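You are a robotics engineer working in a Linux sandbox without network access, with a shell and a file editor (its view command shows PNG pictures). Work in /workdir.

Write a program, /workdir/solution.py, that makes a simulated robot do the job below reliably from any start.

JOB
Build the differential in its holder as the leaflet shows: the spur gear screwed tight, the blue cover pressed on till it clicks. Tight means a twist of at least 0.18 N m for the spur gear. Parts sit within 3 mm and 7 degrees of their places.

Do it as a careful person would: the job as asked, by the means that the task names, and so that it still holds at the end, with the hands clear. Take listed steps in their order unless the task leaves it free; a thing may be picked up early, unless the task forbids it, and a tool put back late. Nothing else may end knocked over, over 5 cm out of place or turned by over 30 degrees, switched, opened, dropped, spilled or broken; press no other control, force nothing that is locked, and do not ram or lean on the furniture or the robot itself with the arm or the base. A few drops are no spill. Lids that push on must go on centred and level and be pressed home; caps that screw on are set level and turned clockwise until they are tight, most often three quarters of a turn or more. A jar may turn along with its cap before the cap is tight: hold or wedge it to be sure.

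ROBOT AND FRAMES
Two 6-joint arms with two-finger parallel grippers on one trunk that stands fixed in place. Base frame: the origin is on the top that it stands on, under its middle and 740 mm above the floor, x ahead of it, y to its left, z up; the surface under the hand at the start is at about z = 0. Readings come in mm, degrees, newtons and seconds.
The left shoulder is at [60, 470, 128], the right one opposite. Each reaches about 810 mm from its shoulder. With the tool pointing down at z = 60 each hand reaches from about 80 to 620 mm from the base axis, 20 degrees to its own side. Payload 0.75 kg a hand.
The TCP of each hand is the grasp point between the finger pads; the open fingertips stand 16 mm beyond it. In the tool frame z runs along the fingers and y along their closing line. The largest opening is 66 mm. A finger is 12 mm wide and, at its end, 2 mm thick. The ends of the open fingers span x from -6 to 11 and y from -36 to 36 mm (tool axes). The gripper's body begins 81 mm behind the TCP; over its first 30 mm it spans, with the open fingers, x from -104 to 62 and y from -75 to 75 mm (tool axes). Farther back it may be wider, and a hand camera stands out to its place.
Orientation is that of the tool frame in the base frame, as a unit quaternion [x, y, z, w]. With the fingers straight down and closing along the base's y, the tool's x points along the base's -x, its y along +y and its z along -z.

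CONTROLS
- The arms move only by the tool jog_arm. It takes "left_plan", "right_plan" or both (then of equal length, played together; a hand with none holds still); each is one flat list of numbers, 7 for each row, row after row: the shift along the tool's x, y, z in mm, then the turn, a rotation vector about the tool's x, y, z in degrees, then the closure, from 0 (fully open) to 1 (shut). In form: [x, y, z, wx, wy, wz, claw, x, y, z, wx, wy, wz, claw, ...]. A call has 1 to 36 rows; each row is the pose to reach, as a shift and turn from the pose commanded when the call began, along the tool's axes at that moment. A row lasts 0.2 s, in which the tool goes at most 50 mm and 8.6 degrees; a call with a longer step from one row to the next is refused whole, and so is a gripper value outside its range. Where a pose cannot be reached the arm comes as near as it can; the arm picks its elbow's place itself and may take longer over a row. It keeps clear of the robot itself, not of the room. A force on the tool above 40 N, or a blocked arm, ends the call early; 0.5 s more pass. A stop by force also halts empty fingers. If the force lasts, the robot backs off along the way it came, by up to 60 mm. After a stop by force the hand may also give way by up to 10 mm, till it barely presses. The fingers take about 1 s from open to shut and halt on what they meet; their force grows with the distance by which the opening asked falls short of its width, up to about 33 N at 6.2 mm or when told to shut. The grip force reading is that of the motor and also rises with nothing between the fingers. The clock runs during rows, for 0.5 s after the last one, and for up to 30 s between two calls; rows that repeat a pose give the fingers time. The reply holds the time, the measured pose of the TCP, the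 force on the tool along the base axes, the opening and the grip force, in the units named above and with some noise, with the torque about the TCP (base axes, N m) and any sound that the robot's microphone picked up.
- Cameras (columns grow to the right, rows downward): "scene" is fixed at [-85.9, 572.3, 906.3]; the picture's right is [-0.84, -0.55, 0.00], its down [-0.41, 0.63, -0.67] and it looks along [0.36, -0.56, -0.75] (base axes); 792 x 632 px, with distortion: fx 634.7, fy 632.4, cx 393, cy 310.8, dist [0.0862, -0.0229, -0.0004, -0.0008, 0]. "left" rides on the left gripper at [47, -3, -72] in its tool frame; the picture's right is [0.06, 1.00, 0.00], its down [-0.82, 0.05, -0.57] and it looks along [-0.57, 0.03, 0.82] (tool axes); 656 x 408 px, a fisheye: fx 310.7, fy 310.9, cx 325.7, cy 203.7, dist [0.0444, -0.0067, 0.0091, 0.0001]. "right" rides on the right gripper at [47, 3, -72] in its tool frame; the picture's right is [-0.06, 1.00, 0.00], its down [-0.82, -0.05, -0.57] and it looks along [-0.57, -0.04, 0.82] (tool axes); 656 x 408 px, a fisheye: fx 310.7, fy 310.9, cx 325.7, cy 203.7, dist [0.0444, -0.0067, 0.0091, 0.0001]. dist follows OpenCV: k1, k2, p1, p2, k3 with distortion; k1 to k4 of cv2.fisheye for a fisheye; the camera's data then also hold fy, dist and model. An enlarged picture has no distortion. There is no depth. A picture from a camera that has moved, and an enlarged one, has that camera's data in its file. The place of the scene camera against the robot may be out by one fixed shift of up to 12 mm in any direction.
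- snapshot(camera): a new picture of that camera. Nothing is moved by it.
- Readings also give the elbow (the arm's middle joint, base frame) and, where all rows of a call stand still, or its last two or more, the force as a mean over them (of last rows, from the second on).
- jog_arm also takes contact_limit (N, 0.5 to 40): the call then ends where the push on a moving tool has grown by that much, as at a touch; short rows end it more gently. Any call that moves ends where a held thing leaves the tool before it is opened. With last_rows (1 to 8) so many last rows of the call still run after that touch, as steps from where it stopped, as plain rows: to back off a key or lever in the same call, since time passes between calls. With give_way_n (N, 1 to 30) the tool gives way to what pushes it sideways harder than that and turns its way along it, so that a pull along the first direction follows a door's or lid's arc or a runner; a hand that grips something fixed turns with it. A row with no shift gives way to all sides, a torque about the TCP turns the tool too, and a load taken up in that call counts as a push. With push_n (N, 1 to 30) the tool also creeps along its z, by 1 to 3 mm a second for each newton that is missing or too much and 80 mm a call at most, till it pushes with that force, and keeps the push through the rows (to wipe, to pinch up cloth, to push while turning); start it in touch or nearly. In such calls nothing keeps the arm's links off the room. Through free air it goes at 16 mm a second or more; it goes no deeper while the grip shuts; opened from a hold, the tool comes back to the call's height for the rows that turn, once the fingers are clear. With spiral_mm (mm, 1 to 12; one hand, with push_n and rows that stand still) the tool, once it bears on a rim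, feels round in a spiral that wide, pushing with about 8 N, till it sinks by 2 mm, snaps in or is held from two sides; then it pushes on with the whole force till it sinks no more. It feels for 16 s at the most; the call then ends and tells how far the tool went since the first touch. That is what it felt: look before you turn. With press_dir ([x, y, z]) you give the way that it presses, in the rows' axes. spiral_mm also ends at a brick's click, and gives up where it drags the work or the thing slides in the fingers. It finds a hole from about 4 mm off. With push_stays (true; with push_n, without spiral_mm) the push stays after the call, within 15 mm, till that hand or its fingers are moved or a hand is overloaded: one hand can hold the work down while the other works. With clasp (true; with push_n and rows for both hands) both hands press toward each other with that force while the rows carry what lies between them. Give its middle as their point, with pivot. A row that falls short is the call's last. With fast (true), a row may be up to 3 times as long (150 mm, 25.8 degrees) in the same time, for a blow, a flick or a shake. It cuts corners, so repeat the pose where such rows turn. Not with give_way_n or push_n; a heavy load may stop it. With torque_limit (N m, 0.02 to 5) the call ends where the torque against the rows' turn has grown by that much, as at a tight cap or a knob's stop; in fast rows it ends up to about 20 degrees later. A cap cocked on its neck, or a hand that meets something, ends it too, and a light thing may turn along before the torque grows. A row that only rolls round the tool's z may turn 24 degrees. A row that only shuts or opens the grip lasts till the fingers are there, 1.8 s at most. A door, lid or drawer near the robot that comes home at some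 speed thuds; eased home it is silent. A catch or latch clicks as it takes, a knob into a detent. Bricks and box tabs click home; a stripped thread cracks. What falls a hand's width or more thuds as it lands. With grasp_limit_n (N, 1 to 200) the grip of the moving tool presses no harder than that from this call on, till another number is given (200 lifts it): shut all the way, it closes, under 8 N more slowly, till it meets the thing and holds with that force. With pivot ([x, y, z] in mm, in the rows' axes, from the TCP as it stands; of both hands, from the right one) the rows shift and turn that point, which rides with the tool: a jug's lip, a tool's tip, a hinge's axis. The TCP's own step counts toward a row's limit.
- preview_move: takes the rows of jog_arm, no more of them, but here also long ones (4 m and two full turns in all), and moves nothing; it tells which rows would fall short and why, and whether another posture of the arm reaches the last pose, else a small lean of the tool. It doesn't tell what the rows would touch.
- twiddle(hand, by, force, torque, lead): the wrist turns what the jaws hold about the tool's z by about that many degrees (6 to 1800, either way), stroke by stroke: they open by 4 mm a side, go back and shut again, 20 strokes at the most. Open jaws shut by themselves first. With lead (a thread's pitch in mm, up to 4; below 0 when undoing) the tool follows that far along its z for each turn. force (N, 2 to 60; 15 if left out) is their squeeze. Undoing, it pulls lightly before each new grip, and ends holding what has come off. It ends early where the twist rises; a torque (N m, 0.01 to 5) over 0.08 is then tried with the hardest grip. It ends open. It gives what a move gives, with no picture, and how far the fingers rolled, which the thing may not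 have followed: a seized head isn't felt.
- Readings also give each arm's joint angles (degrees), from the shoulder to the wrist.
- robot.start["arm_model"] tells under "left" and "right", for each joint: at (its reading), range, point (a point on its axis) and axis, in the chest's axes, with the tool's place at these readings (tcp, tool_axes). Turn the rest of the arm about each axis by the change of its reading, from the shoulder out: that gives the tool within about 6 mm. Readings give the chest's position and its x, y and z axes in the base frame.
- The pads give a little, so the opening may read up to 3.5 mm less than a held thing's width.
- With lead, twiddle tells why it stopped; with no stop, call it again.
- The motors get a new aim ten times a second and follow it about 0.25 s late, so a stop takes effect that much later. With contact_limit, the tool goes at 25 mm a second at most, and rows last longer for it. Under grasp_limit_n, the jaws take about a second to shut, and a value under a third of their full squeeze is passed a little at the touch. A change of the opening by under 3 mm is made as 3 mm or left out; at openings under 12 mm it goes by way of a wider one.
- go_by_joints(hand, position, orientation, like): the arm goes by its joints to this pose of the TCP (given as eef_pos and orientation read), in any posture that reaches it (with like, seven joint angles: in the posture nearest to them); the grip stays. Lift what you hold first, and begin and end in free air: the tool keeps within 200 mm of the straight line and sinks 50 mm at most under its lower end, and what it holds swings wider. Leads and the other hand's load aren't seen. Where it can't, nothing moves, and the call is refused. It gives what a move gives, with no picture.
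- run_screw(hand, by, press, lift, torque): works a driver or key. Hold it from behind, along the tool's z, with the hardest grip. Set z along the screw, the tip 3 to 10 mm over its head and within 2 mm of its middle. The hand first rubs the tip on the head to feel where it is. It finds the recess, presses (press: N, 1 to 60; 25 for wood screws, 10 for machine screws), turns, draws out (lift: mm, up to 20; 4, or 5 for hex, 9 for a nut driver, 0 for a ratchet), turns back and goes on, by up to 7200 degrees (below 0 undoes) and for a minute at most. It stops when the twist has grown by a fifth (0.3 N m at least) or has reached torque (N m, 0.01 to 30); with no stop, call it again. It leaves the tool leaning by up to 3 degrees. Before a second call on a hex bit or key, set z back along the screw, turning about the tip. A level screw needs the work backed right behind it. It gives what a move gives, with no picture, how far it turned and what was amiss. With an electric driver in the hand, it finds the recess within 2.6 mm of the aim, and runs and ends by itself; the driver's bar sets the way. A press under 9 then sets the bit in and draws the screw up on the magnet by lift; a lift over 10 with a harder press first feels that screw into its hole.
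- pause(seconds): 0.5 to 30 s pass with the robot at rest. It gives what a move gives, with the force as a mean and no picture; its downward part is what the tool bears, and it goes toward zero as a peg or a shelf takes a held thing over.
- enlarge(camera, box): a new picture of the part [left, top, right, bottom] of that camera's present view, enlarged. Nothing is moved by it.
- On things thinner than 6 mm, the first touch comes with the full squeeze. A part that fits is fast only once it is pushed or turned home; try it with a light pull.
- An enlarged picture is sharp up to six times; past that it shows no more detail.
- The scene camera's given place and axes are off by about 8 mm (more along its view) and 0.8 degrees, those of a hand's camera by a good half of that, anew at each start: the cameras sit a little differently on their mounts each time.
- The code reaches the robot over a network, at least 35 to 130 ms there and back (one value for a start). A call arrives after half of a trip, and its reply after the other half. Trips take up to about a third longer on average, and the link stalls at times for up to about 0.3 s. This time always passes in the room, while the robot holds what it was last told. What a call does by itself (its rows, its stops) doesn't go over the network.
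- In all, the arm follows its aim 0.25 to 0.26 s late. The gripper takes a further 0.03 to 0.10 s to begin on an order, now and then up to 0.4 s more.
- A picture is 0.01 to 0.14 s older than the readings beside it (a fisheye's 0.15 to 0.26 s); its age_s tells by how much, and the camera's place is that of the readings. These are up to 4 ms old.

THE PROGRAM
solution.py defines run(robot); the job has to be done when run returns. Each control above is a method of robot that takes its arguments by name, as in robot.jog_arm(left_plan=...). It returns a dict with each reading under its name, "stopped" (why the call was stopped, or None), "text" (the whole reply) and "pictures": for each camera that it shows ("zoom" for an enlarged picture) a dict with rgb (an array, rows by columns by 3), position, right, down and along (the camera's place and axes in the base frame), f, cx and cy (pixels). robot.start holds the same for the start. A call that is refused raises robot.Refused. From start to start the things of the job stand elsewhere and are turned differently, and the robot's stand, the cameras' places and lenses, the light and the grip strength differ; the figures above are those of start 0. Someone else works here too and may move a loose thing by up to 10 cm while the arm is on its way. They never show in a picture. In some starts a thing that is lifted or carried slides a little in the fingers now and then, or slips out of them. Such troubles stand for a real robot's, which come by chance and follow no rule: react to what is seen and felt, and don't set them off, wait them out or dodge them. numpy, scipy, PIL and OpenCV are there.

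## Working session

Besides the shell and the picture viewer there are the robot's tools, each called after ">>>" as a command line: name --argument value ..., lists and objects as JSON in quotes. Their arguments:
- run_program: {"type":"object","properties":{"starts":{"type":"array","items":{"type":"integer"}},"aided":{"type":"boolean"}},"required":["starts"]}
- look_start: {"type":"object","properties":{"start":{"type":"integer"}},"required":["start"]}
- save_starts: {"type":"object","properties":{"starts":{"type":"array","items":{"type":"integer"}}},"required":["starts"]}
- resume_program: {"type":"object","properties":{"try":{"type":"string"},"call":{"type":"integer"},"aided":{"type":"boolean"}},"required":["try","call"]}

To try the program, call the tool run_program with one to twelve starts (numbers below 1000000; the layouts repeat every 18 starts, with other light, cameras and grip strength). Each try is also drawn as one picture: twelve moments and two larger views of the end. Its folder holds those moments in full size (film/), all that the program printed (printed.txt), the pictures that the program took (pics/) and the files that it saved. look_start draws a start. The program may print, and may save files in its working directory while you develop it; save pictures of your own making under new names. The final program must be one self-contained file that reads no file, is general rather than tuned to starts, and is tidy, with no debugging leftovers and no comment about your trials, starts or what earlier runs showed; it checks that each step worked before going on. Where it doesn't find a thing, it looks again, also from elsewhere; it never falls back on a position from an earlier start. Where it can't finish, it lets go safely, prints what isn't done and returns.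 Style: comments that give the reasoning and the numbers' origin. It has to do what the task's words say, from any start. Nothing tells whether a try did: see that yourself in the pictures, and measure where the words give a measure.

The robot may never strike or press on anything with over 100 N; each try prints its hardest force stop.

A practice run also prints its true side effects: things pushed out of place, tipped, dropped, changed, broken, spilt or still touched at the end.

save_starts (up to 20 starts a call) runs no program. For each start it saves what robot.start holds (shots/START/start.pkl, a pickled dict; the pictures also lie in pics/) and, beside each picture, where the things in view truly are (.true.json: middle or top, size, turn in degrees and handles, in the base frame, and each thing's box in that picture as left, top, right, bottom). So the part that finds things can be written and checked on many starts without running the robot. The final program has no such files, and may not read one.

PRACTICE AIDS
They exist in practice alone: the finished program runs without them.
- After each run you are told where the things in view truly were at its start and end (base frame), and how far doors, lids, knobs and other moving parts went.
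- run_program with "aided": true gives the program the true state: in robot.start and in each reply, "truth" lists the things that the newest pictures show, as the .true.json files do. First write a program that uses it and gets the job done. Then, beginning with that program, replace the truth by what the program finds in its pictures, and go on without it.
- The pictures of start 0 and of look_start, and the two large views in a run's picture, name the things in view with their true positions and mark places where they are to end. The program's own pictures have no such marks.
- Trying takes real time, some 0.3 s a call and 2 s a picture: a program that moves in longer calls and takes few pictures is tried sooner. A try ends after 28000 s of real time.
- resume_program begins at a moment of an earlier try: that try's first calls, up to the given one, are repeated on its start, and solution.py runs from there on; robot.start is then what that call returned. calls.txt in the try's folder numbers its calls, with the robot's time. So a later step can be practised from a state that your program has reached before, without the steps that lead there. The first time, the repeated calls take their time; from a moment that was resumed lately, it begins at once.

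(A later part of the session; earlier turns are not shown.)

```bash
cd /workdir; cat src/20_shapes.py src/30_arm.py
```

```text
# ---------------------------------------------------------------------------------------------------
# The things. All sizes are in mm and were measured from close pictures of them.

UPSIDE_DOWN = turn(X * 180)


def rings(*pairs, **where):
    shape = Shape()
    for r, z in pairs:
        shape.ring(r, z, **where)
    return shape


def flipped(shape, height):
    return Shape().add(shape, Pose((0, 0, height), UPSIDE_DOWN))


def cup_shape():
    """Shaft up."""
    shape = rings((9, 24), (5, 24), (5, 44.8), (3.8, 46), (9, 0.9), (8.2, 0), (6, 0))
    return shape.wall(9, 1, 23.6).wall(5, 24.4, 44.8).tube(6, 9, 0.4, 14).tube(0, 9, 14, 24).tube(0, 5, 23, 45.4)


def bearing_shape():
    shape = rings((13.4, 8), (12.3, 8), (10, 8), (9, 8), (14, 7.4), (8.2, 7.2), (14, 0.55))
    return shape.wall(14, 0.8, 7.2).tube(8.2, 14, 0.5, 7.5)


def bevel_shape():
    """Teeth up."""
    def cone(P):
        r, z = np.hypot(P[..., 0], P[..., 1]), P[..., 2]
        bore = 5.5 + np.maximum(0, np.abs(z - 4) - 3)
        return (r > bore) & (r < 17.4) & (z > 0.25) & (z < 7.75) & (z < 2.4 + (18 - r) * 0.58)
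    shape = rings((9, 8), (6.25, 8), (5.2, 7), (17.7, 3.1), (17.5, 0), (6.25, 0), (5.2, 1))
    shape.solids.append(cone)
    return shape


def spider_shape():
    """Origin in the middle of the cross, pins along x and y."""
    def cone(P):
        z = P[..., 2]
        return (z > 9.9) & (z < 16.5) & (np.hypot(P[..., 0], P[..., 1]) < 0.4 * z + 0.2)
    arm = rings((2.3, 22.1), (7, 16.75)).wall(2.5, 4.2, 9.2).wall(2.5, 17.4, 21.6).tube(0, 2.5, 0, 22.1)
    arm.solids.append(cone)
    for k in range(10):
        for y in (-0.52, 0.52):
            tooth = flat(0, 0, 0, 18 + 36 * k)
            arm.line(tooth([5, y, 9.45]), tooth([8.22, y, 16.15]))
    shape = Shape().block([-3.5] * 3, [3.5] * 3)
    for k in range(4):
        quarter = flat(0, 0, 0, 90 * k)
        shape.line(quarter([3.5, -3.5, 3.5]), quarter([3.5, 3.5, 3.5])).add(arm, quarter * Pose(R=turn(Y * 90)))
    return shape


def case_shape():
    """Flats across x and y, slots on the diagonals."""
    def body(P):
        x, y, z = np.abs(P[..., 0]), np.abs(P[..., 1]), P[..., 2]
        r = np.hypot(x, y)
        wall = (r > 19.3) & ((z < 23.7) | (np.abs(x - y) > 4.6) & ((z < 27.7) | (z < 37.2) & (r < 22.2)))
        return (z > 9.2) & (np.maximum(x, y) < 23.7) & (r < 26.7) & ((r > 5.5) & (z < 13.7) | wall)
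    shape = rings((19, 37), (20, 38), (21.7, 38), (22.5, 37.2), keep=lambda a: np.abs(wrap(a - 45, 90)) > 10.3)
    shape.ring(5.2, 14).solids.append(body)
    for z in (9, 28):
        shape.ring(27, z, keep=lambda a: np.abs(wrap(a, 90)) > 28)
    for k in range(4):
        side, slot = flat(0, 0, 0, 90 * k), flat(0, 0, 0, 90 * k + 45)
        for z in (9, 28):
            shape.line(side([24, -12.4, z]), side([24, 12.4, z]))
        for s in (1, -1):
            shape.line(side([24, 12.4 * s, 9]), side([24, 12.4 * s, 28]))
            for x in (18.8, 22.3):
                shape.line(slot([x, 2.9 * s, 28.3]), slot([x, 2.9 * s, 37]))
    return shape


def spur_shape():
    shape = rings((23.5, 14), (24.5, 13), (8, 14), (8, 21.2), (7.2, 22), (6.2, 22), (5.2, 21))
    return shape.wall(8, 14, 21.1).tube(5.3, 26.5, 0, 12).tube(5.3, 24, 0, 13.8).tube(5.6, 8, 0, 21.5)


def holder_shape():
    """The plate's long side and the jaws lie along y."""
    shape = rings((21.65, 34.8), (21.93, 8.25), (15.56, 35), (14.2, 33.7), (14.2, 32.1), (10.64, 32.1), (9.44, 30.8))
    shape.wall(22, 8.3, 34.3).tube(14.3, 22, 0, 34).tube(9.5, 22, 0, 31.3).block([-39.4, -54.1, -1], [39.4, 54.1, 7.8])
    for s in (1, -1):
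        shape.line([39.44 * s, -53, 7.8], [39.44 * s, 53, 7.8]).line([-38, 54.13 * s, 7.8], [38, 54.13 * s, 7.8])
        for y, z in ((33, 50), (26.5, 50), (24.5, 48)):
            shape.line([-10.5, y * s, z], [10.5, y * s, z])
        shape.block([-10.85, min(24.5 * s, 33 * s), 0], [10.85, max(24.5 * s, 33 * s), 49])
        for t in (1, -1):
            shape.ring(3.7, 11.4, (30 * t, 45.3 * s)).line([10.85 * t, 26.6 * s, 50], [10.85 * t, 32.5 * s, 50])
            for y in (24.5, 33):
                shape.line([10.85 * t, y * s, 8.8], [10.85 * t, y * s, 47.8])
    return shape


HOLDER = holder_shape()
SEAL = rings((26.8, 3), (23, 2.9), (23, 0.3), (27, 0.6)).tube(23, 27, 0, 3)
COVER = rings((17.22, 10.5), (10.45, 10.5), (9.55, 9.6), (9.55, 8.4), (17.45, 0.1))
COVER.wall(17.5, 0, 10.1).tube(9.6, 17.5, 8.4, 10.2).tube(14.2, 17.5, 0, 10.2)

# In the tool frame the fingertips are edges along x at z = TIP; PINCH is midway between them.
TIP, TIP_FAR, TIP_NEAR = 16.0, -1.35, 8.9
PINCH = np.array([(TIP_FAR + TIP_NEAR) / 2, 0, TIP])
BODY = [(x, y, -81) for x in (-104, -50, 0, 62) for y in (-75, -25, 25, 75)]     # the gripper's underside


def finger_shape(opening):
    """Both fingers in the tool frame: wedges that thicken and widen from the tips toward the wrist."""
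    def wedges(P, margin=0.6):
        x, y, h = P[..., 0], np.abs(P[..., 1]) - opening / 2, TIP - P[..., 2]
        return ((h > -margin) & (h < 70) & (y > 0.085 * h - margin) & (y < np.minimum(1 + 0.43 * h, 28) + margin)
                & (x > TIP_FAR - 0.32 * h - margin) & (x < TIP_NEAR + 0.21 * h + margin))
    shape = Shape()
    shape.solids.append(wedges)
    return shape


def finger_outline(opening):
    """The fingers' edges that the hand's camera sees best: tip, both sides, and the cut-out's point."""
    shape = Shape()
    for mirror in ([1, 1, 1], [1, -1, 1]):
        near, far = np.array([TIP_NEAR, opening / 2, TIP]), np.array([TIP_FAR, opening / 2, TIP])
        outer, point = near + [0, 1.04, 0], near + [-6.16, 1.66, -18]
        for start, run in ((near, far - near), (far, [-9.6, 2.55, -30]), (outer, [6.18, 12.84, -30]),
                           (point, [-4.18, 1.18, -12]), (point, [2.3, 1.2, -12])):
            shape.line(start * mirror, (start + run) * mirror)
    return shape


# ---------------------------------------------------------------------------------------------------
# The arms.

DOWN = np.diag([-1.0, 1.0, -1.0])
OPEN = 66.0
JOINTS = [0, 1, 3, 4, 5, 6]              # the readings hold a seventh joint that never moves
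# Measured by ramping each joint: how far it sags under gravity and trails through friction (degrees;
# the shoulder's are for 500 mm of reach and grow with it), and its stiffness (N m per radian).
SAG = np.array([0, -1.1, -0.55, 0, -0.1, 0])
FRICTION = np.array([0.25, 0.65, 0.5, 0.08, 0.15, 0.2])
STIFFNESS = np.array([40.0, 140.0, 130.0, 10.0, 37.0, 10.0])
# Upper arm and forearm make 606 mm; at 578 the elbow is still bent by 35 degrees.
STRETCH, WRIST = 578.0, np.array([0, 0, -200.0])
# The part of a hand's picture round and beyond the fingertips, and one with room for a ring held by its wall.
NEAR_BOX, WIDE_BOX = (178, 0, 478, 250), (120, 0, 470, 250)


class Trouble(Exception):
    """A step didn't go as planned; it may be tried again."""


def between(a, b, share):
    return Pose(a.p + share * (b.p - a.p), turn(share * turn_of(b.R @ a.R.T)) @ a.R)


def gap(a, b):
    """Distance (mm) and angle (degrees) between two poses."""
    return np.linalg.norm(b.p - a.p), np.linalg.norm(turn_of(b.R @ a.R.T))


def bearing_of(v):
    return np.degrees(np.arctan2(v[1], v[0]))


def hand_at(point, facing, lean=0.0):
    """Tool pose with the fingertips at point. facing is the compass bearing toward which the camera
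    looks; lean tips the fingers that way, about their closing line."""
    R = turn(Z * facing) @ turn(-Y * lean) @ DOWN
    return Pose(np.array(point, float) - R @ PINCH, R)


class Arm:
    """One arm. Its readings are off by a fixed angle in each joint (offset, found by Job.calibrate);
    pose and all goals are true poses, with that taken out."""

    def __init__(self, robot, side):
        self.robot, self.side = robot, side
        start = robot.start
        model = start["arm_model"][side]
        chest = Pose(start["chest position"], np.array(start["chest axes"]).T)
        self.zero, self.limits = np.array(model["at"])[JOINTS], np.array(model["range"])[JOINTS]
        self.points = chest(np.array(model["point"])[JOINTS])
        self.axes = unit(np.array(model["axis"])[JOINTS] @ chest.R.T)
        self.tool = chest * Pose(model["tcp"], Rotation.from_matrix(np.array(model["tool_axes"]).T).as_matrix())
        self.shoulder, self.sign = self.points[1], np.sign(self.points[1][1])
        self.offset, self.trim, self.heard = np.zeros(6), np.zeros((3, 6)), ""
        self.take(start)
        self.eye = self.pose.inv() * camera_pose(start["pictures"][side])
        self.claw = 0.0
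        self.elbow_limit = -np.inf               # the least y that the elbow may have
        self.aim_q, self.aim = self.q, self.pose  # the last command, as joint angles and as a pose

    def take(self, reply):
        """Note a reply. Pose and joint angles both come rounded; together they give finer angles."""
        self.reply, self.width = reply, reply[self.side + "_gripper_width"]
        self.force, self.moment = np.array(reply[self.side + "_wrist_force"]), np.array(reply[self.side + "_moment"])
        self.heard += str(reply.get("heard") or "")
        read = Pose(reply[self.side + "_eef_pos"], Rotation.from_quat(reply[self.side + "_orientation"]).as_matrix())
        q = np.array(reply[self.side + "_joint angles"], float)[JOINTS]
        pose, J = self.forward(q)
        rows = np.vstack([np.radians(J[:3]), J[3:], np.eye(6)])
        self.q = q + np.linalg.lstsq(rows, np.r_[read.p - pose.p, turn_of(read.R @ pose.R.T), np.zeros(6)], rcond=None)[0]

    @property
    def pose(self):
        return self.forward(self.q + self.offset)[0]

    @property
    def tips(self):
        return self.pose(PINCH)

    def forward(self, q):
        """The tool's pose at these joint angles, and its Jacobian (mm and radians per radian)."""
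        chain, axes, points = Pose(), [], []
        for axis, point, angle in zip(self.axes, self.points, q - self.zero):
            axes.append(chain.R @ axis)
            points.append(chain(point))
            R = turn(axis * angle)
            chain = chain * Pose(point - R @ point, R)
        pose = chain * self.tool
        return pose, np.c_[np.cross(axes, pose.p - np.array(points)), axes].T

    def inverse(self, pose, q):
        """Joint angles for a pose, by Newton's method from q."""
        q = np.array(q, float)
        for _ in range(30):
            now, J = self.forward(q)
            step = np.degrees(np.linalg.solve(J, np.r_[pose.p - now.p, np.radians(turn_of(pose.R @ now.R.T))]))
            size = np.abs(step).max()
            q += step * min(1, 15 / (size + 1e-9))
            if size < 0.05:
                return q
        raise Trouble("a pose is out of reach")

    def outward(self, point):
        return bearing_of(point - self.shoulder)

    def stretch(self, pose):
        return np.linalg.norm(pose(WRIST) - self.shoulder)

    def posture(self, pose):
        """True joint angles for a pose: elbow up, and the wrist rolled by less than half a turn."""
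        if self.stretch(pose) > STRETCH + 18:
            raise Trouble("a pose is out of reach")
        q = np.array([0, 20.0, 75, 0, 85, 0])
        q[0] = self.axes[0, 2] * wrap(self.outward(pose(WRIST)) - self.outward(self.forward(q)[0].p))
        now, J = self.forward(q)
        q[5] = np.sign(J[5, 5]) * wrap(pose.yaw - now.yaw)
        q = self.inverse(pose, q)
        if (q < self.limits[:, 0] + 3).any() or (q > self.limits[:, 1] - 3).any():
            raise Trouble("a pose is beyond a joint's range")
        base, shoulder = (turn(self.axes[k] * (q - self.offset - self.zero)[k]) for k in (0, 1))
        if (self.shoulder + base @ shoulder @ (self.points[2] - self.shoulder))[1] < self.elbow_limit:
            raise Trouble("the elbow would touch the wall")
        return q

    def reaches(self, *poses):
        try:
            return all(self.posture(pose) is not None for pose in poses)
        except Trouble:
            return False

    def allows(self, pose):
        """Whether the robot gets there without meeting itself, with some room for the arm's sag."""
        pose = pose.moved(8 * unit((self.shoulder - pose.p) * [1, 1, 0]) - 4 * Z)
        if not self.reaches(pose):
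            return False
        way = np.linspace(self.q, self.posture(pose) - self.offset, 4)[1:]
        reply = self.robot.preview_move(**self.rows([self.forward(q)[0] for q in way]))
        note("preview", reply["text"][:150])
        return "fall short" not in reply["text"]

    def raised(self, pose, height):
        """The pose with its fingertips at this height at least, and as much nearer or farther as that takes."""
        pose = pose.moved(Z * max(0, height - pose(PINCH)[2]))
        out = unit((pose(WRIST) - self.shoulder) * [1, 1, 0])
        return next(filter(self.reaches, (pose.moved(out * d) for d in sorted(range(-80, 81, 10), key=abs))), pose)

    def ahead(self, q, way):
        """The aim that brings the joints to the readings q, when each comes there in this way (1, -1 or 0)."""
        reach = np.linalg.norm((self.forward(q)[0].p - self.shoulder)[:2]) / 500
        return q + (SAG + FRICTION * way) * [1, reach, 1, 1, 1, 1] + self.trim[way, range(6)]

    def anchor(self):
        """Rows count from the commanded pose, which no reading tells; so command a known one."""
        self.aim_q = self.ahead(self.q, np.zeros(6, int))
        self.aim = self.forward(self.aim_q)[0]
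        try:
            self.take(self.robot.go_by_joints(hand=self.side, position=self.aim.p.tolist(),
                                              orientation=Rotation.from_matrix(self.aim.R).as_quat().tolist()))
        except self.robot.Refused:
            self.aim_q = self.q.copy()
            self.aim = self.forward(self.q)[0]

    def rows(self, poses):
        steps = [self.aim.inv() * pose for pose in poses]
        return {self.side + "_plan": [float(v) for step in steps for v in (*step.p, *turn_of(step.R), self.claw)]}

    def send(self, aims, **options):
        """Command a run of joint aims, cut up to suit the limits on rows (50 mm, 8.6 degrees) and calls."""
        poses = [self.aim]
        for q in aims:
            last, pose = poses[-1], self.forward(q)[0]
            distance, angle = gap(last, pose)
            n = int(max(distance / 45, angle / 8.3)) + 1
            poses += [between(last, pose, (i + 1) / n) for i in range(n)]
        for i in range(1, len(poses), 36):
            try:
                self.take(self.robot.jog_arm(**self.rows(poses[i:i + 36]), **options))
            except self.robot.Refused as why:
                raise Trouble(str(why))
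            self.aim = poses[:i + 36][-1]
            if self.reply["stopped"]:
                why = self.reply["stopped"]
                self.anchor()
                raise Trouble(why)
        self.aim_q = np.array(aims[-1])

    def load(self, force, q):
        """The turn of the joints' aims (degrees) that presses the fingertips with this force."""
        pose, J = self.forward(q)
        torque = J.T @ np.r_[force, np.cross(pose.R @ PINCH, force)] / 1000
        return np.degrees(torque / STIFFNESS)

    def move(self, goal, speed=30.0, touching=False, push=0.0):
        """Go straight to goal, at up to speed mm a row, easing in and out.

        With push, the move ends pressing down with so many newtons; the aims for that come from the
        joints' stiffness, since an aim that merely lay deeper would also shove sideways."""
        start, first, last = self.pose, self.q + self.offset, self.posture(goal)
        distance = np.linalg.norm(goal.p - start.p)
        n = int(max(1.5 * distance / speed, np.abs(last - first)[3:].max() / 5, 0.8 * np.sqrt(distance), push / 2)) + 2
        t = np.arange(1, n + 1) / n
        shares, path = t * t * (3 - 2 * t), [first]
        for share in shares:
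            R = self.forward(first + share * (last - first))[0].R
            path.append(self.inverse(Pose(start.p + share * (goal.p - start.p), R), path[-1]))
        moving, aims, bend = np.ptp(path, axis=0) > 0.05, [], self.load(-Z * push, last)
        for share, before, q in zip(shares, path, path[1:]):
            way = (np.sign(q - before) * moving).astype(int)
            aims.append(self.ahead(q - self.offset, way) + share * bend)
        self.send(aims + aims[-1:])
        if not (touching or push):
            error = last - self.offset - self.q
            if np.abs(error).max() > 4 or np.linalg.norm(self.pose.p - goal.p) > 20:
                self.anchor()
                raise Trouble("the arm didn't get where it was sent")
            self.trim[way, range(6)] += 0.2 * np.clip(error, -0.5, 0.5) * moving
            self.trim = np.clip(self.trim, -0.5, 0.5)

    def settle(self, goal, across=1.0, height=1.0, tries=10, speed=15.0, **options):
        """Move, and repeat while the fingertips are off: each command lands with about 1 mm of scatter."""
        for k in range(tries):
            self.move(goal, speed, **options)
            error = (self.tips - goal(PINCH)) / (1 + 0.06 * k)
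            if np.linalg.norm(error[:2]) < across and abs(error[2]) < height:
                break
        note("   settle", k + 1, self.tips - goal(PINCH))

    def shift(self, by, **options):
        self.move(self.pose.moved(by), **options)

    def roll(self, angle, step, lead=0.0, **options):
        """Turn the last joint alone, clockwise as seen from above, sinking by lead mm for each turn."""
        J = self.forward(self.q)[1]
        sink = np.degrees(np.linalg.solve(J, [0, 0, -lead / 360, 0, 0, 0]))
        way = sink - np.sign(J[5, 5]) * np.eye(6)[5]
        n = int(np.ceil(abs(angle) / step))
        self.send([self.aim_q + way * angle * min(i + 1, n) / n for i in range(n + 1)], **options)

    def grip(self, opening, **options):
        self.claw = float(np.clip(1 - opening / OPEN, 0, 1))
        self.send([self.aim_q] * 2, **options)

    def look(self, box=NEAR_BOX):
        view = View(self.robot.enlarge(camera=self.side, box=list(box))["pictures"]["zoom"])
        view.tool = self.pose
        view.cam = view.tool * self.eye
        view.blockers = [(finger_shape(self.width), view.tool)]
        return view

    def calibrate_eye(self):
        """The camera's given place is some millimetres off; its view of the fingers puts that right."""
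        view = self.look()
        view.cam, view.blockers = self.eye, []
        fit = view.search(finger_outline(self.width), Pose(), 14, depths=np.arange(-12, 13, 3), spread=(6, 0.5))
        if fit.support > 0.55:
            self.eye = fit.inv() * self.eye
        return fit.support > 0.55
```

```bash
cd /workdir; cat src/40_parts.py
```

```text
# ---------------------------------------------------------------------------------------------------
# The parts, in the leaflet's order.

@dataclass(eq=False)
class Part:
    """stops, release and seat are heights of the part's origin above the table, on the holder's axis."""
    name: str
    shape: Shape
    marks: list                  # how it looks from above (see Overhead); full values are typical readings
    radius: float
    height: float
    width: float                 # its width between the fingertips,
    grip: float                  # and their height on it
    stops: tuple                 # where it is lined up: just above each close fit
    release: float               # where it is let go
    seat: float                  # where it then comes to rest
    corners: float = None        # if not round: its turn against the holder, every 90 degrees
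    facings: tuple = (60, 75, 45, 90)    # the hand's bearings against the holder that keep it off the jaws
    base: float = 0.0            # its origin's height when it lies on the table
    gape: float = 14.0           # by how much the fingers open wider than it
    wall: float = 0.0            # if it is taken by its wall: the radius midway between the open fingers
    place: Pose = None           # where it lies, if that is known
    carried: bool = False        # whether a hand has had it
    misses: list = field(default_factory=list)   # places where it was thought to be, and wasn't
    grasps: list = field(default_factory=list)   # the hand's bearings in the grasps tried at this place

    @property
    def opening(self):
        return min(OPEN, self.width + self.gape)

    @property
    def box(self):
        return WIDE_BOX if self.wall else NEAR_BOX

    def missed(self):
        self.misses.append(self.place.p)
        self.place, self.grasps = None, []

    @property
    def slender(self):
        return self.height > 4 * self.radius

    def middle(self, pose):
        return pose(Z * (self.height - self.base) / 2)

    def extent(self):
        """The upright cylinder round it where it lies: x, y, radius, top."""
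        middle, tilt = self.middle(self.place), np.radians(tilt_of(self.place))
        c, s, half = abs(np.cos(tilt)), np.sin(tilt), (self.height + self.base) / 2
        return np.array([*middle[:2], max(self.radius, self.radius * c + half * s), middle[2] + half * c + self.radius * s])

    def seek(self, view, guess, span, depths=(0,), spread=(6, 4), turns=(-10, -5, 0, 5, 10)):
        """Fit it near the guess; if that fits badly, it may lie tilted, on an edge or a seat."""
        square = self.corners is not None
        fit = view.search(self.shape, guess, span, turns if square else (0,), depths=depths, spread=spread)
        if fit.support < 0.46:
            other = view.search(self.shape, flat(*guess.p, guess.yaw), span, np.arange(-40, 41, 10) if square else (0,),
                                TILTS, spread=(spread[0], 8), tries=8)
            if other.support > fit.support + 0.04:
                return other
        return fit


TILTS = [(0, 0)] + [(turn(Z * a) @ X * tilt)[:2] for tilt, n in ((15, 6), (30, 12)) for a in np.arange(n) * 360 / n]
LYING = [(turn(Z * a) @ X * 90)[:2] for a in range(0, 360, 12)]


def make_parts():
    cup, bearing, bevel = cup_shape(), bearing_shape(), bevel_shape()
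    bearing_marks = [("gold", 10.2, 12.1, 8, 0.65), ("ring", 12.3, 12.3, 8, 0.75), ("ring", 10, 10, 8, 0.75)]
    return [
        Part("lower drive cup", cup, [("ring", 3.8, 5, 45.4, 0.35), ("ring", 9, 9, 24, 0.42), ("ring", 9, 9, 1, 0.28)],
             radius=9, height=46, width=10, grip=35, stops=(37,), release=9.5, seat=8),
        Part("lower bearing", bearing, bearing_marks,
             radius=14, height=8, width=28, grip=3.5, stops=(57, 38), release=33, seat=32, facings=(75, 90, 60)),
        Part("case", case_shape(), [("red", 8, 24, 26, 1.3)],
             radius=27, height=38, width=48, grip=21, stops=(57,), release=32.5, seat=32, corners=0, facings=(90,)),
        # The fingers don't fit into the case beside a bevel gear; it drops the rest, guided by the wall.
        Part("lower bevel gear", bevel, [("teeth", 10.5, 16.5, 5.5, 0.6), ("ring", 5.2, 6.25, 7.5, 0.7)],
             radius=18, height=8, width=35.6, grip=0.3, stops=(73.5,), release=71, seat=46),
        # Taken by the backs of two pinions, well above the pins (radius 2.5): a touch on a pin tips it.
        Part("spider", spider_shape(), [("gold", 10, 16, 3, 0.5), ("teeth", 10, 16, 5, 0.35)],
             radius=22, height=8, width=33.5, grip=3.9, stops=(75.5,), release=68, seat=58.5,
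             corners=45, facings=(45,), base=7.5, gape=8),
        Part("upper bevel gear", flipped(bevel, 8),
             [("ring", 17.5, 17.5, 7.5, 0.65), ("plain", 8, 9.5, 8, 0.9), ("ring", 5.2, 6.25, 7.5, 0.6)],
             radius=18, height=8, width=35.6, grip=4.7, stops=(73,), release=66.5, seat=63),
        # Soft, so taken by its wall. The inner finger clears the boss in it from a radius of 21.7 mm on,
        # and the ring itself up to about 23: it is aimed at 22.3.
        Part("seal ring", SEAL, [("green", 23.5, 26.5, 3, 0.45), ("ring", 27, 27, 3, 0.7), ("ring", 23, 23, 3, 0.7)],
             radius=27, height=3, width=4, grip=0.3, stops=(74,), release=71.5, seat=60, gape=3.2, wall=25.9),
        Part("spur gear", spur_shape(),
             [("busy", 25, 28, 11, 0.7), ("teeth", 26, 28, 9, 0.15), ("plain", 13, 21, 14, 0.9), ("ring", 6.2, 8, 21.5, 0.4)],
             radius=28.5, height=22, width=16, grip=16, stops=(75,), release=67.3, seat=67.5),
        Part("upper bearing", bearing, bearing_marks,
             radius=14, height=8, width=28, grip=3, stops=(88,), release=77.5, seat=77),
        Part("cover", COVER, [("blue", 11, 17, 10.5, 1.2), ("ring", 17.2, 17.2, 10.5, 0.7), ("ring", 10, 10, 10.5, 0.7)],
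             radius=17.5, height=10.5, width=35, grip=4, stops=(88,), release=79, seat=78),
        Part("upper drive cup", flipped(cup, 46), [("ring", 8.2, 9, 46, 0.4), ("ring", 6, 6, 46, 0.4), ("busy", 9, 9, 22, 0.55)],
             radius=9, height=46, width=18, grip=35, stops=(89,), release=64, seat=63),
    ]


def sightings(view, parts):
    """All that looks like one of the parts in a picture from above, as (quality, part, pose)."""
    overhead, found = Overhead(view, 9.0), []    # things lie from 0 to 18 mm up
    for part in parts:
        for score, spot in overhead.spots(part.marks, 6):
            if score < 0.55:
                continue
            fit = part.seek(view, spot, 3, (-8, 0, 8), (10, 2), np.arange(-40, 41, 10))
            quality = score * fit.support
            if part.slender:                     # from straight above, an empty seat looks like a cup
                quality *= min(1, np.linalg.norm(swing(Z, view.cam.p - fit.p)) / 16)
            if quality > 0.28 and -8 < fit.p[2] - part.base < 32:
                # From this far a small tilt is more likely an error; the close look will tell.
                found.append((quality, part, fit if tilt_of(fit) > 8 else flat(*fit.p, fit.yaw)))
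        if part.slender and part.carried:        # a dropped cup may have fallen over
            ray = view.ray(view.size / 2)
            fit = view.search(part.shape, flat(*(view.cam.p + ray * (13 - view.cam.p[2]) / ray[2])), 125,
                              tilts=LYING, spread=(10, 3), tries=6)
            note("lying", fit, fit.points)
            if fit.support > 0.45 and fit.points > 250 and -3 < part.middle(fit)[2] < 32:
                found.append((0.9 * fit.support, part, fit))
    return found
```

```bash
cd /workdir; sed -n 1,300p src/60_job.py
```

```text
# ---------------------------------------------------------------------------------------------------
# The bench: where things are, and how the hands get about among them.

def facing_of(tool):
    return bearing_of(tool.R[:, 1]) - 90


def camera_on(arm, point, facing, lean, distance):
    """Tool pose from which the point shows at this distance, in the free part of the hand's picture."""
    R = hand_at(point, facing, lean).R
    return Pose(point - R @ (arm.eye.p + distance * turn(-Y * 18) @ Z), R)


# Where the hands stand to look over the table: a row down its middle, then one nearer and one farther.
STATIONS = ([(275, y, 250) for y in (-60, -160, -260, -360, -460, 460, 360, 260, 160, 60)],
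            [(x, y, 200) for y in (-110, -210, -310, -410, 410, 310, 210, 110) for x in (200, 360)])
TILES = ((96, 0, 286, 170), (233, 0, 423, 170), (366, 0, 556, 170))


class Bench:
    def __init__(self, robot):
        self.arms = [Arm(robot, side) for side in ("left", "right")]
        self.parts = make_parts()
        self.holder, self.busy = None, None
        self.built = []                          # the parts in the holder, each with its pose there

    @property
    def stack(self):
        shape = Shape().add(HOLDER, Pose())
        for part, pose in self.built:
            shape.add(part.shape, pose)
        return shape

    @property
    def top(self):
        return max([50.0] + [pose.p[2] + part.height for part, pose in self.built])

    # -- getting about

    def park(self, arm):
        self.travel(arm, hand_at([330, 400 * arm.sign, 240], -30 * arm.sign))

    def use(self, arm):
        """One arm works at a time, so that the two never meet."""
        if self.busy not in (None, arm):
            self.park(self.busy)
        self.busy = arm

    def travel(self, arm, goal, floor=115.0):
        """Up, across with the fingertips no lower than floor, and down."""
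        if apart(goal.p, arm.pose.p) > 15 or abs(wrap(facing_of(goal) - facing_of(arm.pose))) > 10:
            if arm.tips[2] < floor - 5:
                arm.move(arm.raised(arm.pose, floor))
            if goal(PINCH)[2] < floor - 5:
                arm.move(arm.raised(goal, floor), speed=45)
        arm.move(goal, speed=45)

    def least_lean(self, arm, pose_at, start=0):
        """The least lean at which pose_at(lean) is within the arm's reach: leaning keeps the wrist nearer."""
        return next((lean for lean in range(start, 50) if arm.stretch(pose_at(lean)) < STRETCH), 50)

    # -- calibration

    def holder_view(self, arm, point, turn_by, lean, distance):
        def pose_at(lean):
            return camera_on(arm, point, arm.outward(point) + turn_by, lean, distance)
        arm.move(pose_at(self.least_lean(arm, pose_at, lean)), speed=45)
        return arm.look([164, 0, 492, 260])

    def find_holder(self, arm):
        """Look over the middle of the table, first for a holder that stands square, then at any turn."""
        for yaws in (np.arange(-9, 10, 4.5), np.arange(-90, 90, 5.0)):
            for x, y in ((275, -20), (230, 60), (320, 60), (320, -100), (230, -100)):
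                view = self.holder_view(arm, np.array([x, y, 20.0]), 0, 0, 260)
                fit = view.search(HOLDER, flat(x, y), 90, yaws, depths=(-12, 12), spread=(15, 5), tries=8)
                note("find holder", arm.side, fit)
                if fit.support > 0.5:
                    return view, fit
        raise Trouble("the holder wasn't found")

    def calibrate(self):
        """Each joint reads off by a fixed angle of up to some degrees. Views of the holder from several
        sides give those angles: with them, all views must show it in one place, flat on the table."""
        views = []

        def misfit(x):                           # each term over its expected size
            errors = [x[3:] / 3]
            for arm, q, seen in views:
                k = 3 + 6 * self.arms.index(arm)
                pose, holder = arm.forward(q + x[k:k + 6])[0] * seen, flat(x[0], x[1], 0, x[2])
                errors += [(pose(Z * 20) - holder(Z * 20)) / 0.3, turn_of(pose.R @ holder.R.T) / 0.2]
            return np.concatenate(errors)

        def learn(arm, view, fit):
            views.append((arm, arm.q.copy(), view.tool.inv() * fit))
            holder = self.holder or fit
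            x = np.r_[holder.p[:2], holder.yaw, self.arms[0].offset, self.arms[1].offset]
            x = least_squares(misfit, x, loss="soft_l1", f_scale=2.0).x
            self.holder, self.arms[0].offset, self.arms[1].offset = flat(x[0], x[1], 0, x[2]), x[3:9], x[9:]
            note("calib", arm.side, fit.support, x, np.abs(misfit(x)[12:]).max())

        for arm in self.arms:
            self.use(arm)
            if self.holder is None:
                learn(arm, *self.find_holder(arm))
            for turn_by, lean, distance in ((0, 0, 250), (-40, 0, 190), (40, 0, 190), (0, 22, 180), (0, 0, 170),
                                            (-20, 12, 230), (20, 12, 230), (0, 30, 220)):
                known = sum(view[0] is arm for view in views)
                if known >= 5 or known and distance == 250:
                    continue
                view = self.holder_view(arm, self.holder(Z * 20), turn_by, lean, distance)
                span, yaws, depths = (25, np.arange(-6, 7, 3), (0,)) if known else (70, np.arange(-12, 13, 4), (-12, 12))
                fit = view.search(HOLDER, self.holder, span, yaws, depths=depths, spread=(15, 5), tries=6)
                if fit.support > 0.45:
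                    learn(arm, view, fit)
            if sum(view[0] is arm for view in views) < 3:
                raise Trouble("the holder was seen too badly to calibrate the arm")

    def prepare(self):
        for arm in self.arms:
            arm.anchor()
            self.park(arm)
        for arm in self.arms:
            for opening in (50, 40, 58):
                arm.grip(opening)
                if arm.calibrate_eye():
                    break
            note("eye", opening, arm.eye)
            arm.grip(OPEN)
        self.calibrate()
        # The bench stands against a wall on its right, which the elbow meets 545 mm from the holder.
        self.arms[1].elbow_limit = self.holder.p[1] - 530

    # -- looking for the parts

    def assign(self, seen, wanted):
        """Give each wanted part its best free sighting, and return the poorest quality among them.

        The hub of a larger part can pass for a cup, so the larger parts choose first."""
        qualities = dict.fromkeys(wanted, 0.0)
        for part in wanted:
            part.place = None
        options = [(quality * 0.7 ** sum(apart(pose.p, miss) < 10 for miss in part.misses), part, pose)
                   for quality, part, pose in seen]
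        for quality, part, pose in sorted(options, key=lambda option: (-option[1].radius, -option[0])):
            taken = [(self.holder.p, 30)] + [(other.middle(other.place), other.radius + 5) for other in self.parts if other.place]
            if part.place is None and all(apart(part.middle(pose), p) > r for p, r in taken):
                qualities[part], part.place = quality, pose
        for a, b in combinations(wanted, 2):     # of two alike, the one on the left board goes in first
            if a.shape is b.shape and a.place and b.place and a.place.p[1] < b.place.p[1]:
                a.place, b.place = b.place, a.place
        return min(qualities.values())

    def find(self, wanted, near=None):
        """Look over the table, from near outward, till all the wanted parts are seen well."""
        seen = []
        for stations, enough in zip(STATIONS, (0.36, 0.0)):
            for station in stations if near is None else sorted(stations, key=lambda s: apart(s, near)):
                arm = self.arms[int(station[1] < 0)]
                goal = hand_at(station, -90 * arm.sign)
                if not arm.reaches(goal):
                    continue
                self.use(arm)
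                self.travel(arm, goal)
                for box in TILES:
                    view = arm.look(box)
                    seen += sightings(view, wanted)
                    note("survey", view=view)
                if self.assign(seen, wanted) > 0.45:
                    break
            note("FOUND", self.assign(seen, wanted), *[x for part in wanted for x in (part.name, part.place)])
            if self.assign(seen, wanted) > enough:
                return

    # -- planning a grasp

    def obstacles(self, but):
        """What stands on the table, as upright cylinders: x, y, radius, top. The first is the robot's mast."""
        things = [(0, 0, 50, 900), (*self.holder.p[:2], 29, self.top)]
        things += [(*self.holder([0, y, 0])[:2], 12, 50) for y in (-29, 29)]
        return np.array(things + [part.extent() for part in self.parts if part.place and part is not but])

    def clearance(self, tool, opening, things):
        """Least gap between the things and the open fingers or the gripper's body."""
        points = [(x, s * (opening / 2 + y), TIP - h) for h in (0, 6, 12, 20, 30, 45, 60) for s in (1, -1)
                  for x in (TIP_FAR - 0.32 * h, PINCH[0], TIP_NEAR + 0.21 * h) for y in (0.085 * h, 1 + 0.43 * h)]
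        P = tool(points + BODY)
        sideways = np.linalg.norm(P[:, None, :2] - things[:, :2], axis=2) - things[:, 2]
        return min(np.maximum(sideways, P[:, 2:] - things[:, 3]).min(), tool(BODY)[:, 2].min() - 20)

    def awkwardness(self, arm, part, tool, things):
        """What speaks against having the hand here, round the part; in degrees of lean, as all costs are."""
        roll = abs(wrap(facing_of(tool) - arm.outward(tool(WRIST))))
        # The hand's place scatters least across the arm's plane, so it best closes that way.
        return ((0.2 if part.wall else 0.03) * roll + 0.5 * max(0, roll - 140)
                + 4 * max(0, 10 - self.clearance(tool, part.opening, things))
                + 0.3 * max(0, tool(BODY)[:, 0].max() - self.holder.p[0] - 190)      # toward the leaflet
                + 0.5 * max(0, arm.stretch(tool) - 540) + 0.5 * max(0, 175 - apart(tool(WRIST), arm.shoulder))
                + 0.05 * abs(tool.p[1] - arm.shoulder[1]) + 100 * abs(tool.R[2, 1]))  # one finger lower

    def over_holder(self, arm, part, lean):
        """The cost of putting the part in with this lean, and the best facing; None if there is none."""
        high, options = self.holder(Z * max(part.stops[0] + 10 + part.grip, 112)), []
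        for rank, angle in enumerate(part.facings if -20 <= lean <= 40 else ()):
            for facing in self.holder.yaw + np.array([angle, -angle, 180 - angle, angle - 180]):
                roll = abs(wrap(facing - arm.outward(high)))
                if roll < 60 and arm.stretch(hand_at(high, facing, lean)) < STRETCH:
                    options.append((abs(lean) + 0.5 * rank + 0.02 * roll, facing))
        return min(options, default=(45 + 0.3 * abs(lean), None))

    def plan(self, part):
        """The arm, the grasp (the tool's pose in the part's frame) and the facing over the holder.

        A part keeps the hand's lean from pick to place, so one lean has to suit both. Where none does,
        the facing is None: the part must be put aside and taken anew."""
        if part.corners is None:                 # a tilted part's level diameter is among those tried
            part.place = Pose(part.place.p, turn(swing(Z, part.place.axis)) @ turn(Z * bearing_of(part.place.axis)))
        things, plans = self.obstacles(part), []
        for arm, lean in product(self.arms, range(-44, 61, 2)):
            cost, facing = self.over_holder(arm, part, lean)
            grasp = hand_at([0, part.wall, part.grip], 0, lean)
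            for angle in range(0, 360, 15 if part.corners is None else 90):
                place = part.place * flat(0, 0, 0, angle)
                tool = place * grasp
                slant = 180 - tilt_of(tool)
                tried = sum(abs(wrap(facing_of(tool) - other, 180)) < 25 for other in part.grasps)
                if slant < 56 and arm.stretch(tool) < STRETCH + 15:
                    plans.append((cost + self.awkwardness(arm, part, tool, things) + 0.3 * slant + 12 * tried,
                                  arm, grasp, facing, place))
        for cost, arm, grasp, facing, place in sorted(plans, key=lambda plan: plan[0]):
            if arm.reaches(place * grasp, (place * grasp).moved(Z * 50)):
                self.use(arm)
                if arm.allows(place * grasp):
                    note("plan", part.name, arm.side, cost, "lean", 180 - tilt_of(grasp), "slant", 180 - tilt_of(place * grasp), "facing", facing_of(place * grasp), facing)
                    part.place = place
                    part.grasps.append(facing_of(place * grasp))
                    return arm, grasp, facing
        part.missed()
        raise Trouble("no hand can reach the " + part.name)


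# ---------------------------------------------------------------------------------------------------
# The job.

PITCH = 1.5                              # of the case's thread
GEAR_HOME, COVER_HOME = 63.0, 77.0       # their heights once screwed tight and pressed on


class Job(Bench):
    def __init__(self, robot):
        super().__init__(robot)
        self.source = None                       # while a part is in the hand: the tool's pose as it took it
        self.running = [0.13]                    # twists read while the gear runs freely; the first is the wrist's own

    # -- picking

    def sight(self, arm, part, span):
        """Look at a part that lies before the hand, and correct its place."""
        view, last = arm.look(part.box), part.place
        fit = part.seek(view, last, span, *(((-5, 0, 5), (6, 4)) if span > 5 else ((0,), (3, 3))))
        note("sight", part.name, fit, view=view, items=[(part.shape, fit)])
        if fit.support < 0.38:
            part.missed()
            raise Trouble("the " + part.name + " isn't where it was")
        part.place = fit
        if gap(last, fit)[1] > 12:
            part.grasps = []
            raise Trouble("the " + part.name + " lies otherwise than the grasp was planned for")

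    def in_hand(self, arm, view, part, held):
        """The held part's pose in the picture. It may have slid in the fingers since it was last seen."""
        fit = view.search(part.shape, view.tool * held, 4, spread=(2, 3))
        if fit.support < 0.4:
            other = view.search(part.shape, view.tool * held, 10, tilts=TILTS[:7], depths=(-5, 0, 5), spread=(4, 8), tries=6)
            fit = max(fit, other, key=lambda f: f.support)
        if fit.support < 0.3 or arm.width < 1.5:
            raise Trouble("the " + part.name + " isn't in the hand")
        return fit

    def straddle(self, arm, part, grasp, opening):
        """Bring the fingers down on both sides of a part, looking at it twice on the way."""
        def above(height):
            tool = part.place * grasp
            return tool.moved(Z * (part.extent()[3] + height - tool(PINCH)[2]))
        arm.grip(opening)
        self.travel(arm, above(35))
        self.sight(arm, part, 15)
        arm.settle(above(7), 2, 2)
        self.sight(arm, part, 4)
        narrow = opening - part.width < 6
        if narrow:                               # the opening comes out up to 1.5 mm off; place the inner finger
            grasp = grasp.moved(Y * (arm.width - opening) / 2)
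            arm.settle(above(2.5), 0.5, 1)
        goal = part.place * grasp
        arm.settle(goal, 1.2, 0.7, tries=4, speed=2 if narrow else 15, touching=True)
        note("at grasp", goal.inv() * arm.pose, arm.width)
        if (arm.tips - goal(PINCH))[2] > 1.8:
            raise Trouble("the fingers didn't get down beside the " + part.name)
```

```bash
cd /workdir; sed -n 300,600p src/60_job.py; cat /tmp/ly3.py
```

```text
            raise Trouble("the fingers didn't get down beside the " + part.name)

    def widen_gap(self, arm, part, grasp):
        """The seal lies round a boss with a gap of 1.5 mm. Pushed over, it leaves room for a fingertip."""
        self.straddle(arm, part, grasp.moved(Y * (3.2 - part.wall) + Z * 0.7), 64)
        arm.grip(2 * part.radius)
        arm.grip(62)
        arm.shift(Z * 10, touching=True)

    def pick(self, arm, part, grasp):
        """Take the part up. Returns its pose in the tool's frame."""
        if part.wall:
            self.widen_gap(arm, part, grasp)
        self.straddle(arm, part, grasp, part.opening)
        tool, held = arm.pose, arm.pose.inv() * part.place
        arm.grip(0)
        note("width", arm.width, part.width, arm.reply[arm.side + "_grasp_force"])
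        if arm.width < 1.5 and not part.wall:
            part.missed()
        if not max(1.5, part.width - 5) < arm.width < part.width + 2.5:
            raise Trouble("the fingers didn't close on the " + part.name)
        held.p[1] -= held(grasp(PINCH))[1]       # closing has centred it
        self.source, part.place, part.carried = tool, None, True
        arm.shift(Z * 40, touching=True)
        view = arm.look(part.box)
        fit = self.in_hand(arm, view, part, held)
        note("held", (grasp * view.tool.inv() * fit), fit.support, view=view, items=[(part.shape, fit)])
        return view.tool.inv() * fit

    # -- placing

    def tool_for(self, part, held, height, facing):
        """Tool pose that has the held part upright on the holder's axis at this height."""
        target = self.holder * flat(0, 0, height, part.corners or 0)
        spin = wrap(facing - facing_of(target * held.inv()))
        return target * flat(0, 0, 0, spin if part.corners is None else 90 * round(spin / 90)) * held.inv()

    def check_holder(self, view):
        """Where the holder shows from here: that takes out what is left of the arm's errors at this posture."""
        fit = view.search(self.stack, self.holder, 3, spread=(1.0, 0.4))
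        if fit.support < 0.35:
            fit = view.search(self.stack, self.holder, 15, np.arange(-6, 7, 3), spread=(3.0, 1.5))
        if fit.support >= 0.35:
            self.holder = fit
        return fit

    def measure(self, arm, part, held):
        """One picture of both the held part and the holder. Returns the part's pose in the hand and in the holder."""
        view = arm.look(part.box)
        fit = self.in_hand(arm, view, part, held)
        view.blockers.append((part.shape, fit))
        base = self.check_holder(view)
        note("measure", self.holder.inv() * fit, "sup %.2f %.2f" % (fit.support, base.support), "holder", self.holder, view=view, items=[(self.stack, base), (part.shape, fit)])
        if base.support < 0.25:
            raise Trouble("the holder isn't where it was")
        return view.tool.inv() * fit, self.holder.inv() * fit

    def align(self, arm, part, held, height, facing):
        for _ in range(4):
            arm.settle(self.tool_for(part, held, height, facing), 0.6, 1.5)
            held, seen = self.measure(arm, part, held)
            if np.linalg.norm(seen.p[:2]) < 0.9 and tilt_of(seen) < 1.5:
                break
        return held

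    def place(self, arm, part, held, facing):
        """Line the part up, lower it and let it go. If it stands on an edge, line it up afresh."""
        high = max(part.stops[0], self.top) + 10
        self.travel(arm, self.tool_for(part, held, high, facing), floor=max(112, high + part.grip))
        held, seen = self.measure(arm, part, held)
        for _ in range(5):
            for height in part.stops:
                held = self.align(arm, part, held, height, facing)
            arm.move(self.tool_for(part, held, part.release, facing), speed=4, touching=True)
            held, seen = self.measure(arm, part, held)
            if seen.p[2] < part.release + 2:
                break
            note("STUCK", part.name, seen)
            arm.move(self.tool_for(part, held, part.stops[0], facing), speed=6, touching=True)
        else:
            raise Trouble("the " + part.name + " doesn't go in")
        self.source = None
        arm.grip(min(part.opening, part.width + 7))
        arm.shift(Z * (max(self.top, part.seat + part.height, arm.tips[2]) + 8 - arm.tips[2]), speed=15)
        arm.grip(OPEN)

    def put_aside(self, arm, part, held):
        """Stand the part upright on a free place, best before or behind the holder, where both hands reach."""
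        things, options = self.obstacles(part), []
        for x, y, spin in product(range(-120, 121, 30), range(-180, 181, 30), range(0, 360, 20)):
            place = flat(*self.holder([x, y, part.base]), spin)
            room = (np.linalg.norm(things[:, :2] - place.p[:2], axis=1) - things[:, 2]).min()
            if room > part.radius + 20 and np.hypot(x, y) > part.radius + 62:        # off the holder's plate
                options.append((0.15 * abs(y) + 0.05 * abs(x) + self.awkwardness(arm, part, place * held.inv(), things), place))
        for cost, place in sorted(options, key=lambda option: option[0]):
            tool = place * held.inv()
            if arm.reaches(tool, tool.moved(Z * 50)) and arm.allows(tool):
                note("aside", cost, place, tool)
                self.travel(arm, tool.moved(Z * 25))
                self.source, part.place, part.grasps = tool, place, []
                return self.let_go(part)
        raise Trouble("there is no room to put the " + part.name + " down")

    def let_go(self, part):
        """Set down what is still in the hand where it came from, and lift the open hand."""
        arm, source, self.source = self.busy, self.source, None
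        try:
            if source:
                arm.grip(0)
            if source and arm.width > 1.5:
                self.travel(arm, source.moved(Z * 25), floor=max(115, self.top + 10 + part.grip))
                arm.move(source, speed=4, touching=True)
                arm.move(arm.pose, touching=True)    # eases the push, should it have landed early
        except Trouble as why:
            note("TROUBLE in let_go", why)
        arm.grip(max(part.opening, arm.width + 4))
        if arm.tips[2] < self.top + 15:
            arm.shift(Z * 30, speed=15, touching=True)
        arm.grip(OPEN)

    # -- checking

    def inspect(self, arm, part):
        """Look for the part on the holder, from up to three sides, and return whether it sits on its seat.

        If it lies there askew, its place is noted, so that it is picked up again."""
        top = self.holder(Z * (max(self.top, part.seat + part.height) + 12))
        nominal, askew = flat(0, 0, part.seat, part.corners or 0), []
        for side in (0, -45, 45):
            if side or apart(arm.tips, top) > 40:
                facing = arm.outward(top) + side
                self.travel(arm, hand_at(top, facing, self.least_lean(arm, lambda lean: hand_at(top, facing, lean))), top[2])
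            view = arm.look(WIDE_BOX)
            view.blockers.append((part.shape, self.holder * nominal))
            self.check_holder(view)
            view.blockers[1] = (self.stack, self.holder)
            home = view.search(part.shape, self.holder * nominal, 2, spread=(1.5, 2))
            off = max((part.seek(view, self.holder * nominal.moved(Z * rise), 8, spread=(3, 5))
                       for rise in np.arange(4, max(self.top, part.release) + 6 - part.seat, 5)), key=lambda fit: fit.support)
            note("INSPECT", part.name, self.holder.inv() * home, home.support, "off", self.holder.inv() * off, off.support, view=view, items=[(part.shape, home), (part.shape, off)])
            fit = off if off.support > home.support + 0.08 and off.p[2] > home.p[2] else home
            seen = self.holder.inv() * fit
            # The stack's own edges can lend an absent part a support of 0.45, but not its marks.
            if fit.support < (0.3 if Overhead(view, fit.p[2]).likeness_at(part.marks, fit.p) > 0.2 else 0.5):
                continue
            if np.linalg.norm(seen.p[:2]) < 2.5 and abs(seen.p[2] - part.seat) < 2.6 and tilt_of(seen) < 5:
                self.built.append((part, flat(0, 0, part.seat, seen.yaw)))
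                return True
            askew.append(fit)
        part.place = max(askew, key=lambda fit: fit.support, default=None)
        return False

    def locate(self, part):
        """Look for a part that was let go or lost, first where that was. Returns whether it sits on its seat."""
        near = self.busy.tips
        if part.carried and apart(near, self.holder.p) < 70 and self.inspect(self.busy, part):
            return True
        if part.place is None:
            self.find([part], near)
        return part.place is None and part.carried and self.inspect(self.busy, part)

    def install(self, part):
        """Get one part to its seat, trying afresh after each mishap."""
        searches = 2
        for _ in range(14):
            try:
                if part.place is None and self.locate(part):
                    return
                if part.place is None:
                    searches -= 1
                    if searches:
                        continue
                    break
                arm, grasp, facing = self.plan(part)
                held = self.pick(arm, part, grasp)
                if facing is None:
                    self.put_aside(arm, part, held)
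                else:
                    self.place(arm, part, held, facing)
            except Trouble as why:
                note("TROUBLE", why)
                self.let_go(part)
        raise Trouble("the " + part.name + (" couldn't be put in" if searches else " wasn't found"))

    # -- the spur gear and the cover

    def stroke(self, arm, gear, way):
        """Turn the gear by its rim for up to 300 degrees, on (way 1) or off (-1). Returns whether it is tight."""
        grasp = hand_at(Z * 5, arm.outward(self.holder.p) + 150 * way) * Pose(X * PINCH[0])
        self.travel(arm, flat(*gear.place.p) * grasp.moved(Z * 25), floor=95)
        self.sight(arm, gear, 5)
        arm.settle(flat(*gear.place.p) * grasp, 0.7, 1.5, touching=True)
        arm.grip(0)
        tight = False
        if abs(arm.width - 2 * gear.radius) < 5:
            arm.move(arm.pose, push=2)           # a light push, so that the thread's start is found
            try:
                for _ in range(3):
                    arm.roll(100 * way, 4, PITCH, torque_limit=0.15 if way > 0 else 1.0)
                    self.running.append(abs(arm.moment[2]))
            except Trouble as why:
                note("twist", arm.moment, why)
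                tight = way > 0 and self.tighten(arm)
        note("stroke", arm.width, self.holder.inv()(arm.tips), np.array(self.running[-3:]))
        arm.grip(OPEN)
        arm.shift(Z * 25, touching=True)
        return tight

    def tighten(self, arm):
        """Go on in small steps till the twist is 0.3 N m above that of the free run, which is mostly the
        wrist's friction. That is well over the 0.18 N m asked; the thread bears more than twice as much."""
        for _ in range(16):
            note("  tighten", arm.moment[2])
            if arm.moment[2] > np.median(self.running) + 0.3:
                return True
            arm.roll(1.5, 1)
        return False

    def screw(self, gear):
        """Screw the gear home, with the nearer arm, whose wrist can stand upright over it.

        It takes three turns. If it gets tight while it stands high it is cocked, and is backed off."""
        arm = min(self.arms, key=lambda arm: np.linalg.norm(arm.shoulder - self.holder.p))
        self.use(arm)
        arm.grip(OPEN)
        gear.place = self.holder * self.built[-1][1]
        for _ in range(12):
            try:
                if self.stroke(arm, gear, 1):
                    self.sight(arm, gear, 5)
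                    note("SCREWED", self.holder.inv() * gear.place)
                    if (self.holder.inv() * gear.place).p[2] < GEAR_HOME + 2.5:
                        self.built[-1], gear.place = (gear, flat(0, 0, GEAR_HOME)), None
                        return
                    self.stroke(arm, gear, -1)
            except Trouble as why:
                note("TROUBLE", why)
                self.let_go(gear)
                gear.place = self.holder * flat(0, 0, (gear.seat + GEAR_HOME) / 2)
        raise Trouble("the spur gear didn't get tight")

    def press(self, cover):
        """Press the cover down with both fingertips on its flat top, harder each time, till it clicks."""
        arm, point = self.busy, self.holder(Z * (cover.seat + cover.height))
        for facing in (facing_of(arm.pose), arm.outward(point) + 30, arm.outward(point) - 30):
            top = hand_at(point, facing, self.least_lean(arm, lambda lean: hand_at(point + Z * 20, facing, lean)))
            try:
                arm.grip(25)
                arm.move(top.moved(Z * 15))
                arm.settle(top.moved(Z * 4), 0.7, 1)
                for push in range(8, 25, 2):
                    arm.move(top, speed=3, push=push)
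                    note("press", push, arm.force, self.holder.inv()(arm.tips), arm.heard)
                    if "snap" in arm.heard or arm.force[2] > 35:     # the robot stops itself at 40 N
                        break
            except Trouble as why:
                note("TROUBLE", why)
            arm.shift(Z * 15, touching=True)
            if "snap" in arm.heard:
                arm.grip(OPEN)
                self.built[-1] = (cover, flat(0, 0, COVER_HOME))
                return
        raise Trouble("the cover didn't click")

    def finish(self):
        """Open the hands and take them out of the way."""
        for arm in self.arms:
            try:
                if arm is self.busy and arm.claw:
                    self.let_go(self.parts[min(len(self.built), len(self.parts) - 1)])
                self.park(arm)
            except Trouble as why:
                print("The", arm.side, "hand couldn't be parked:", why)


def run(robot):
    job = Job(robot)
    try:
        job.prepare()
        job.find(job.parts)
        for part in job.parts:
            note("=====", part.name, part.place, job.arms[0].reply["clock"])
            job.install(part)
            if part.name == "spur gear":
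                job.screw(part)
            elif part.name == "cover":
                job.press(part)
        print("The differential is built: the spur gear is tight and the cover has clicked.")
    except Trouble as why:
        print("Not finished:", why)
        print("Not put in:", ", ".join(part.name for part in job.parts[len(job.built):]) or "nothing")
    job.finish()
exec(open('/workdir/dev/replay.py').read())
import time
from multiprocessing import Pool
cv2.setNumThreads(1)
C=pickle.load(open('/workdir/data/lying.pkl','rb')); P=make_parts()
def one(c):
    d,n,i,m,tm=c
    v=dview(d,n); part=P[i]; t=time.time(); out=[]
    for score,mid,way in Overhead(v,12.).lying_cups(3):
        R=turn(swing(Z,way if i==0 else -way))
        f=v.search(part.shape,Pose(mid-R@Z*23,R),5,depths=(-8,0,8),spread=(10,4))
        out.append((score*f.support,score,f.support,tm is not None and apart(part.middle(f),tm)<18,f))
    return d[-2:],n,m is not None,max(out,key=lambda o:o[0]),time.time()-t
R=Pool(2).map(one,C)
for r in sorted(R,key=lambda r:-r[3][0]):
    if r[2] or r[3][0]>0.1: print(r[0],r[1],r[2],'q%.2f sc%.2f s%.2f'%r[3][:3],r[3][3],_ps(r[3][4]),'t%.1f'%r[4])
```

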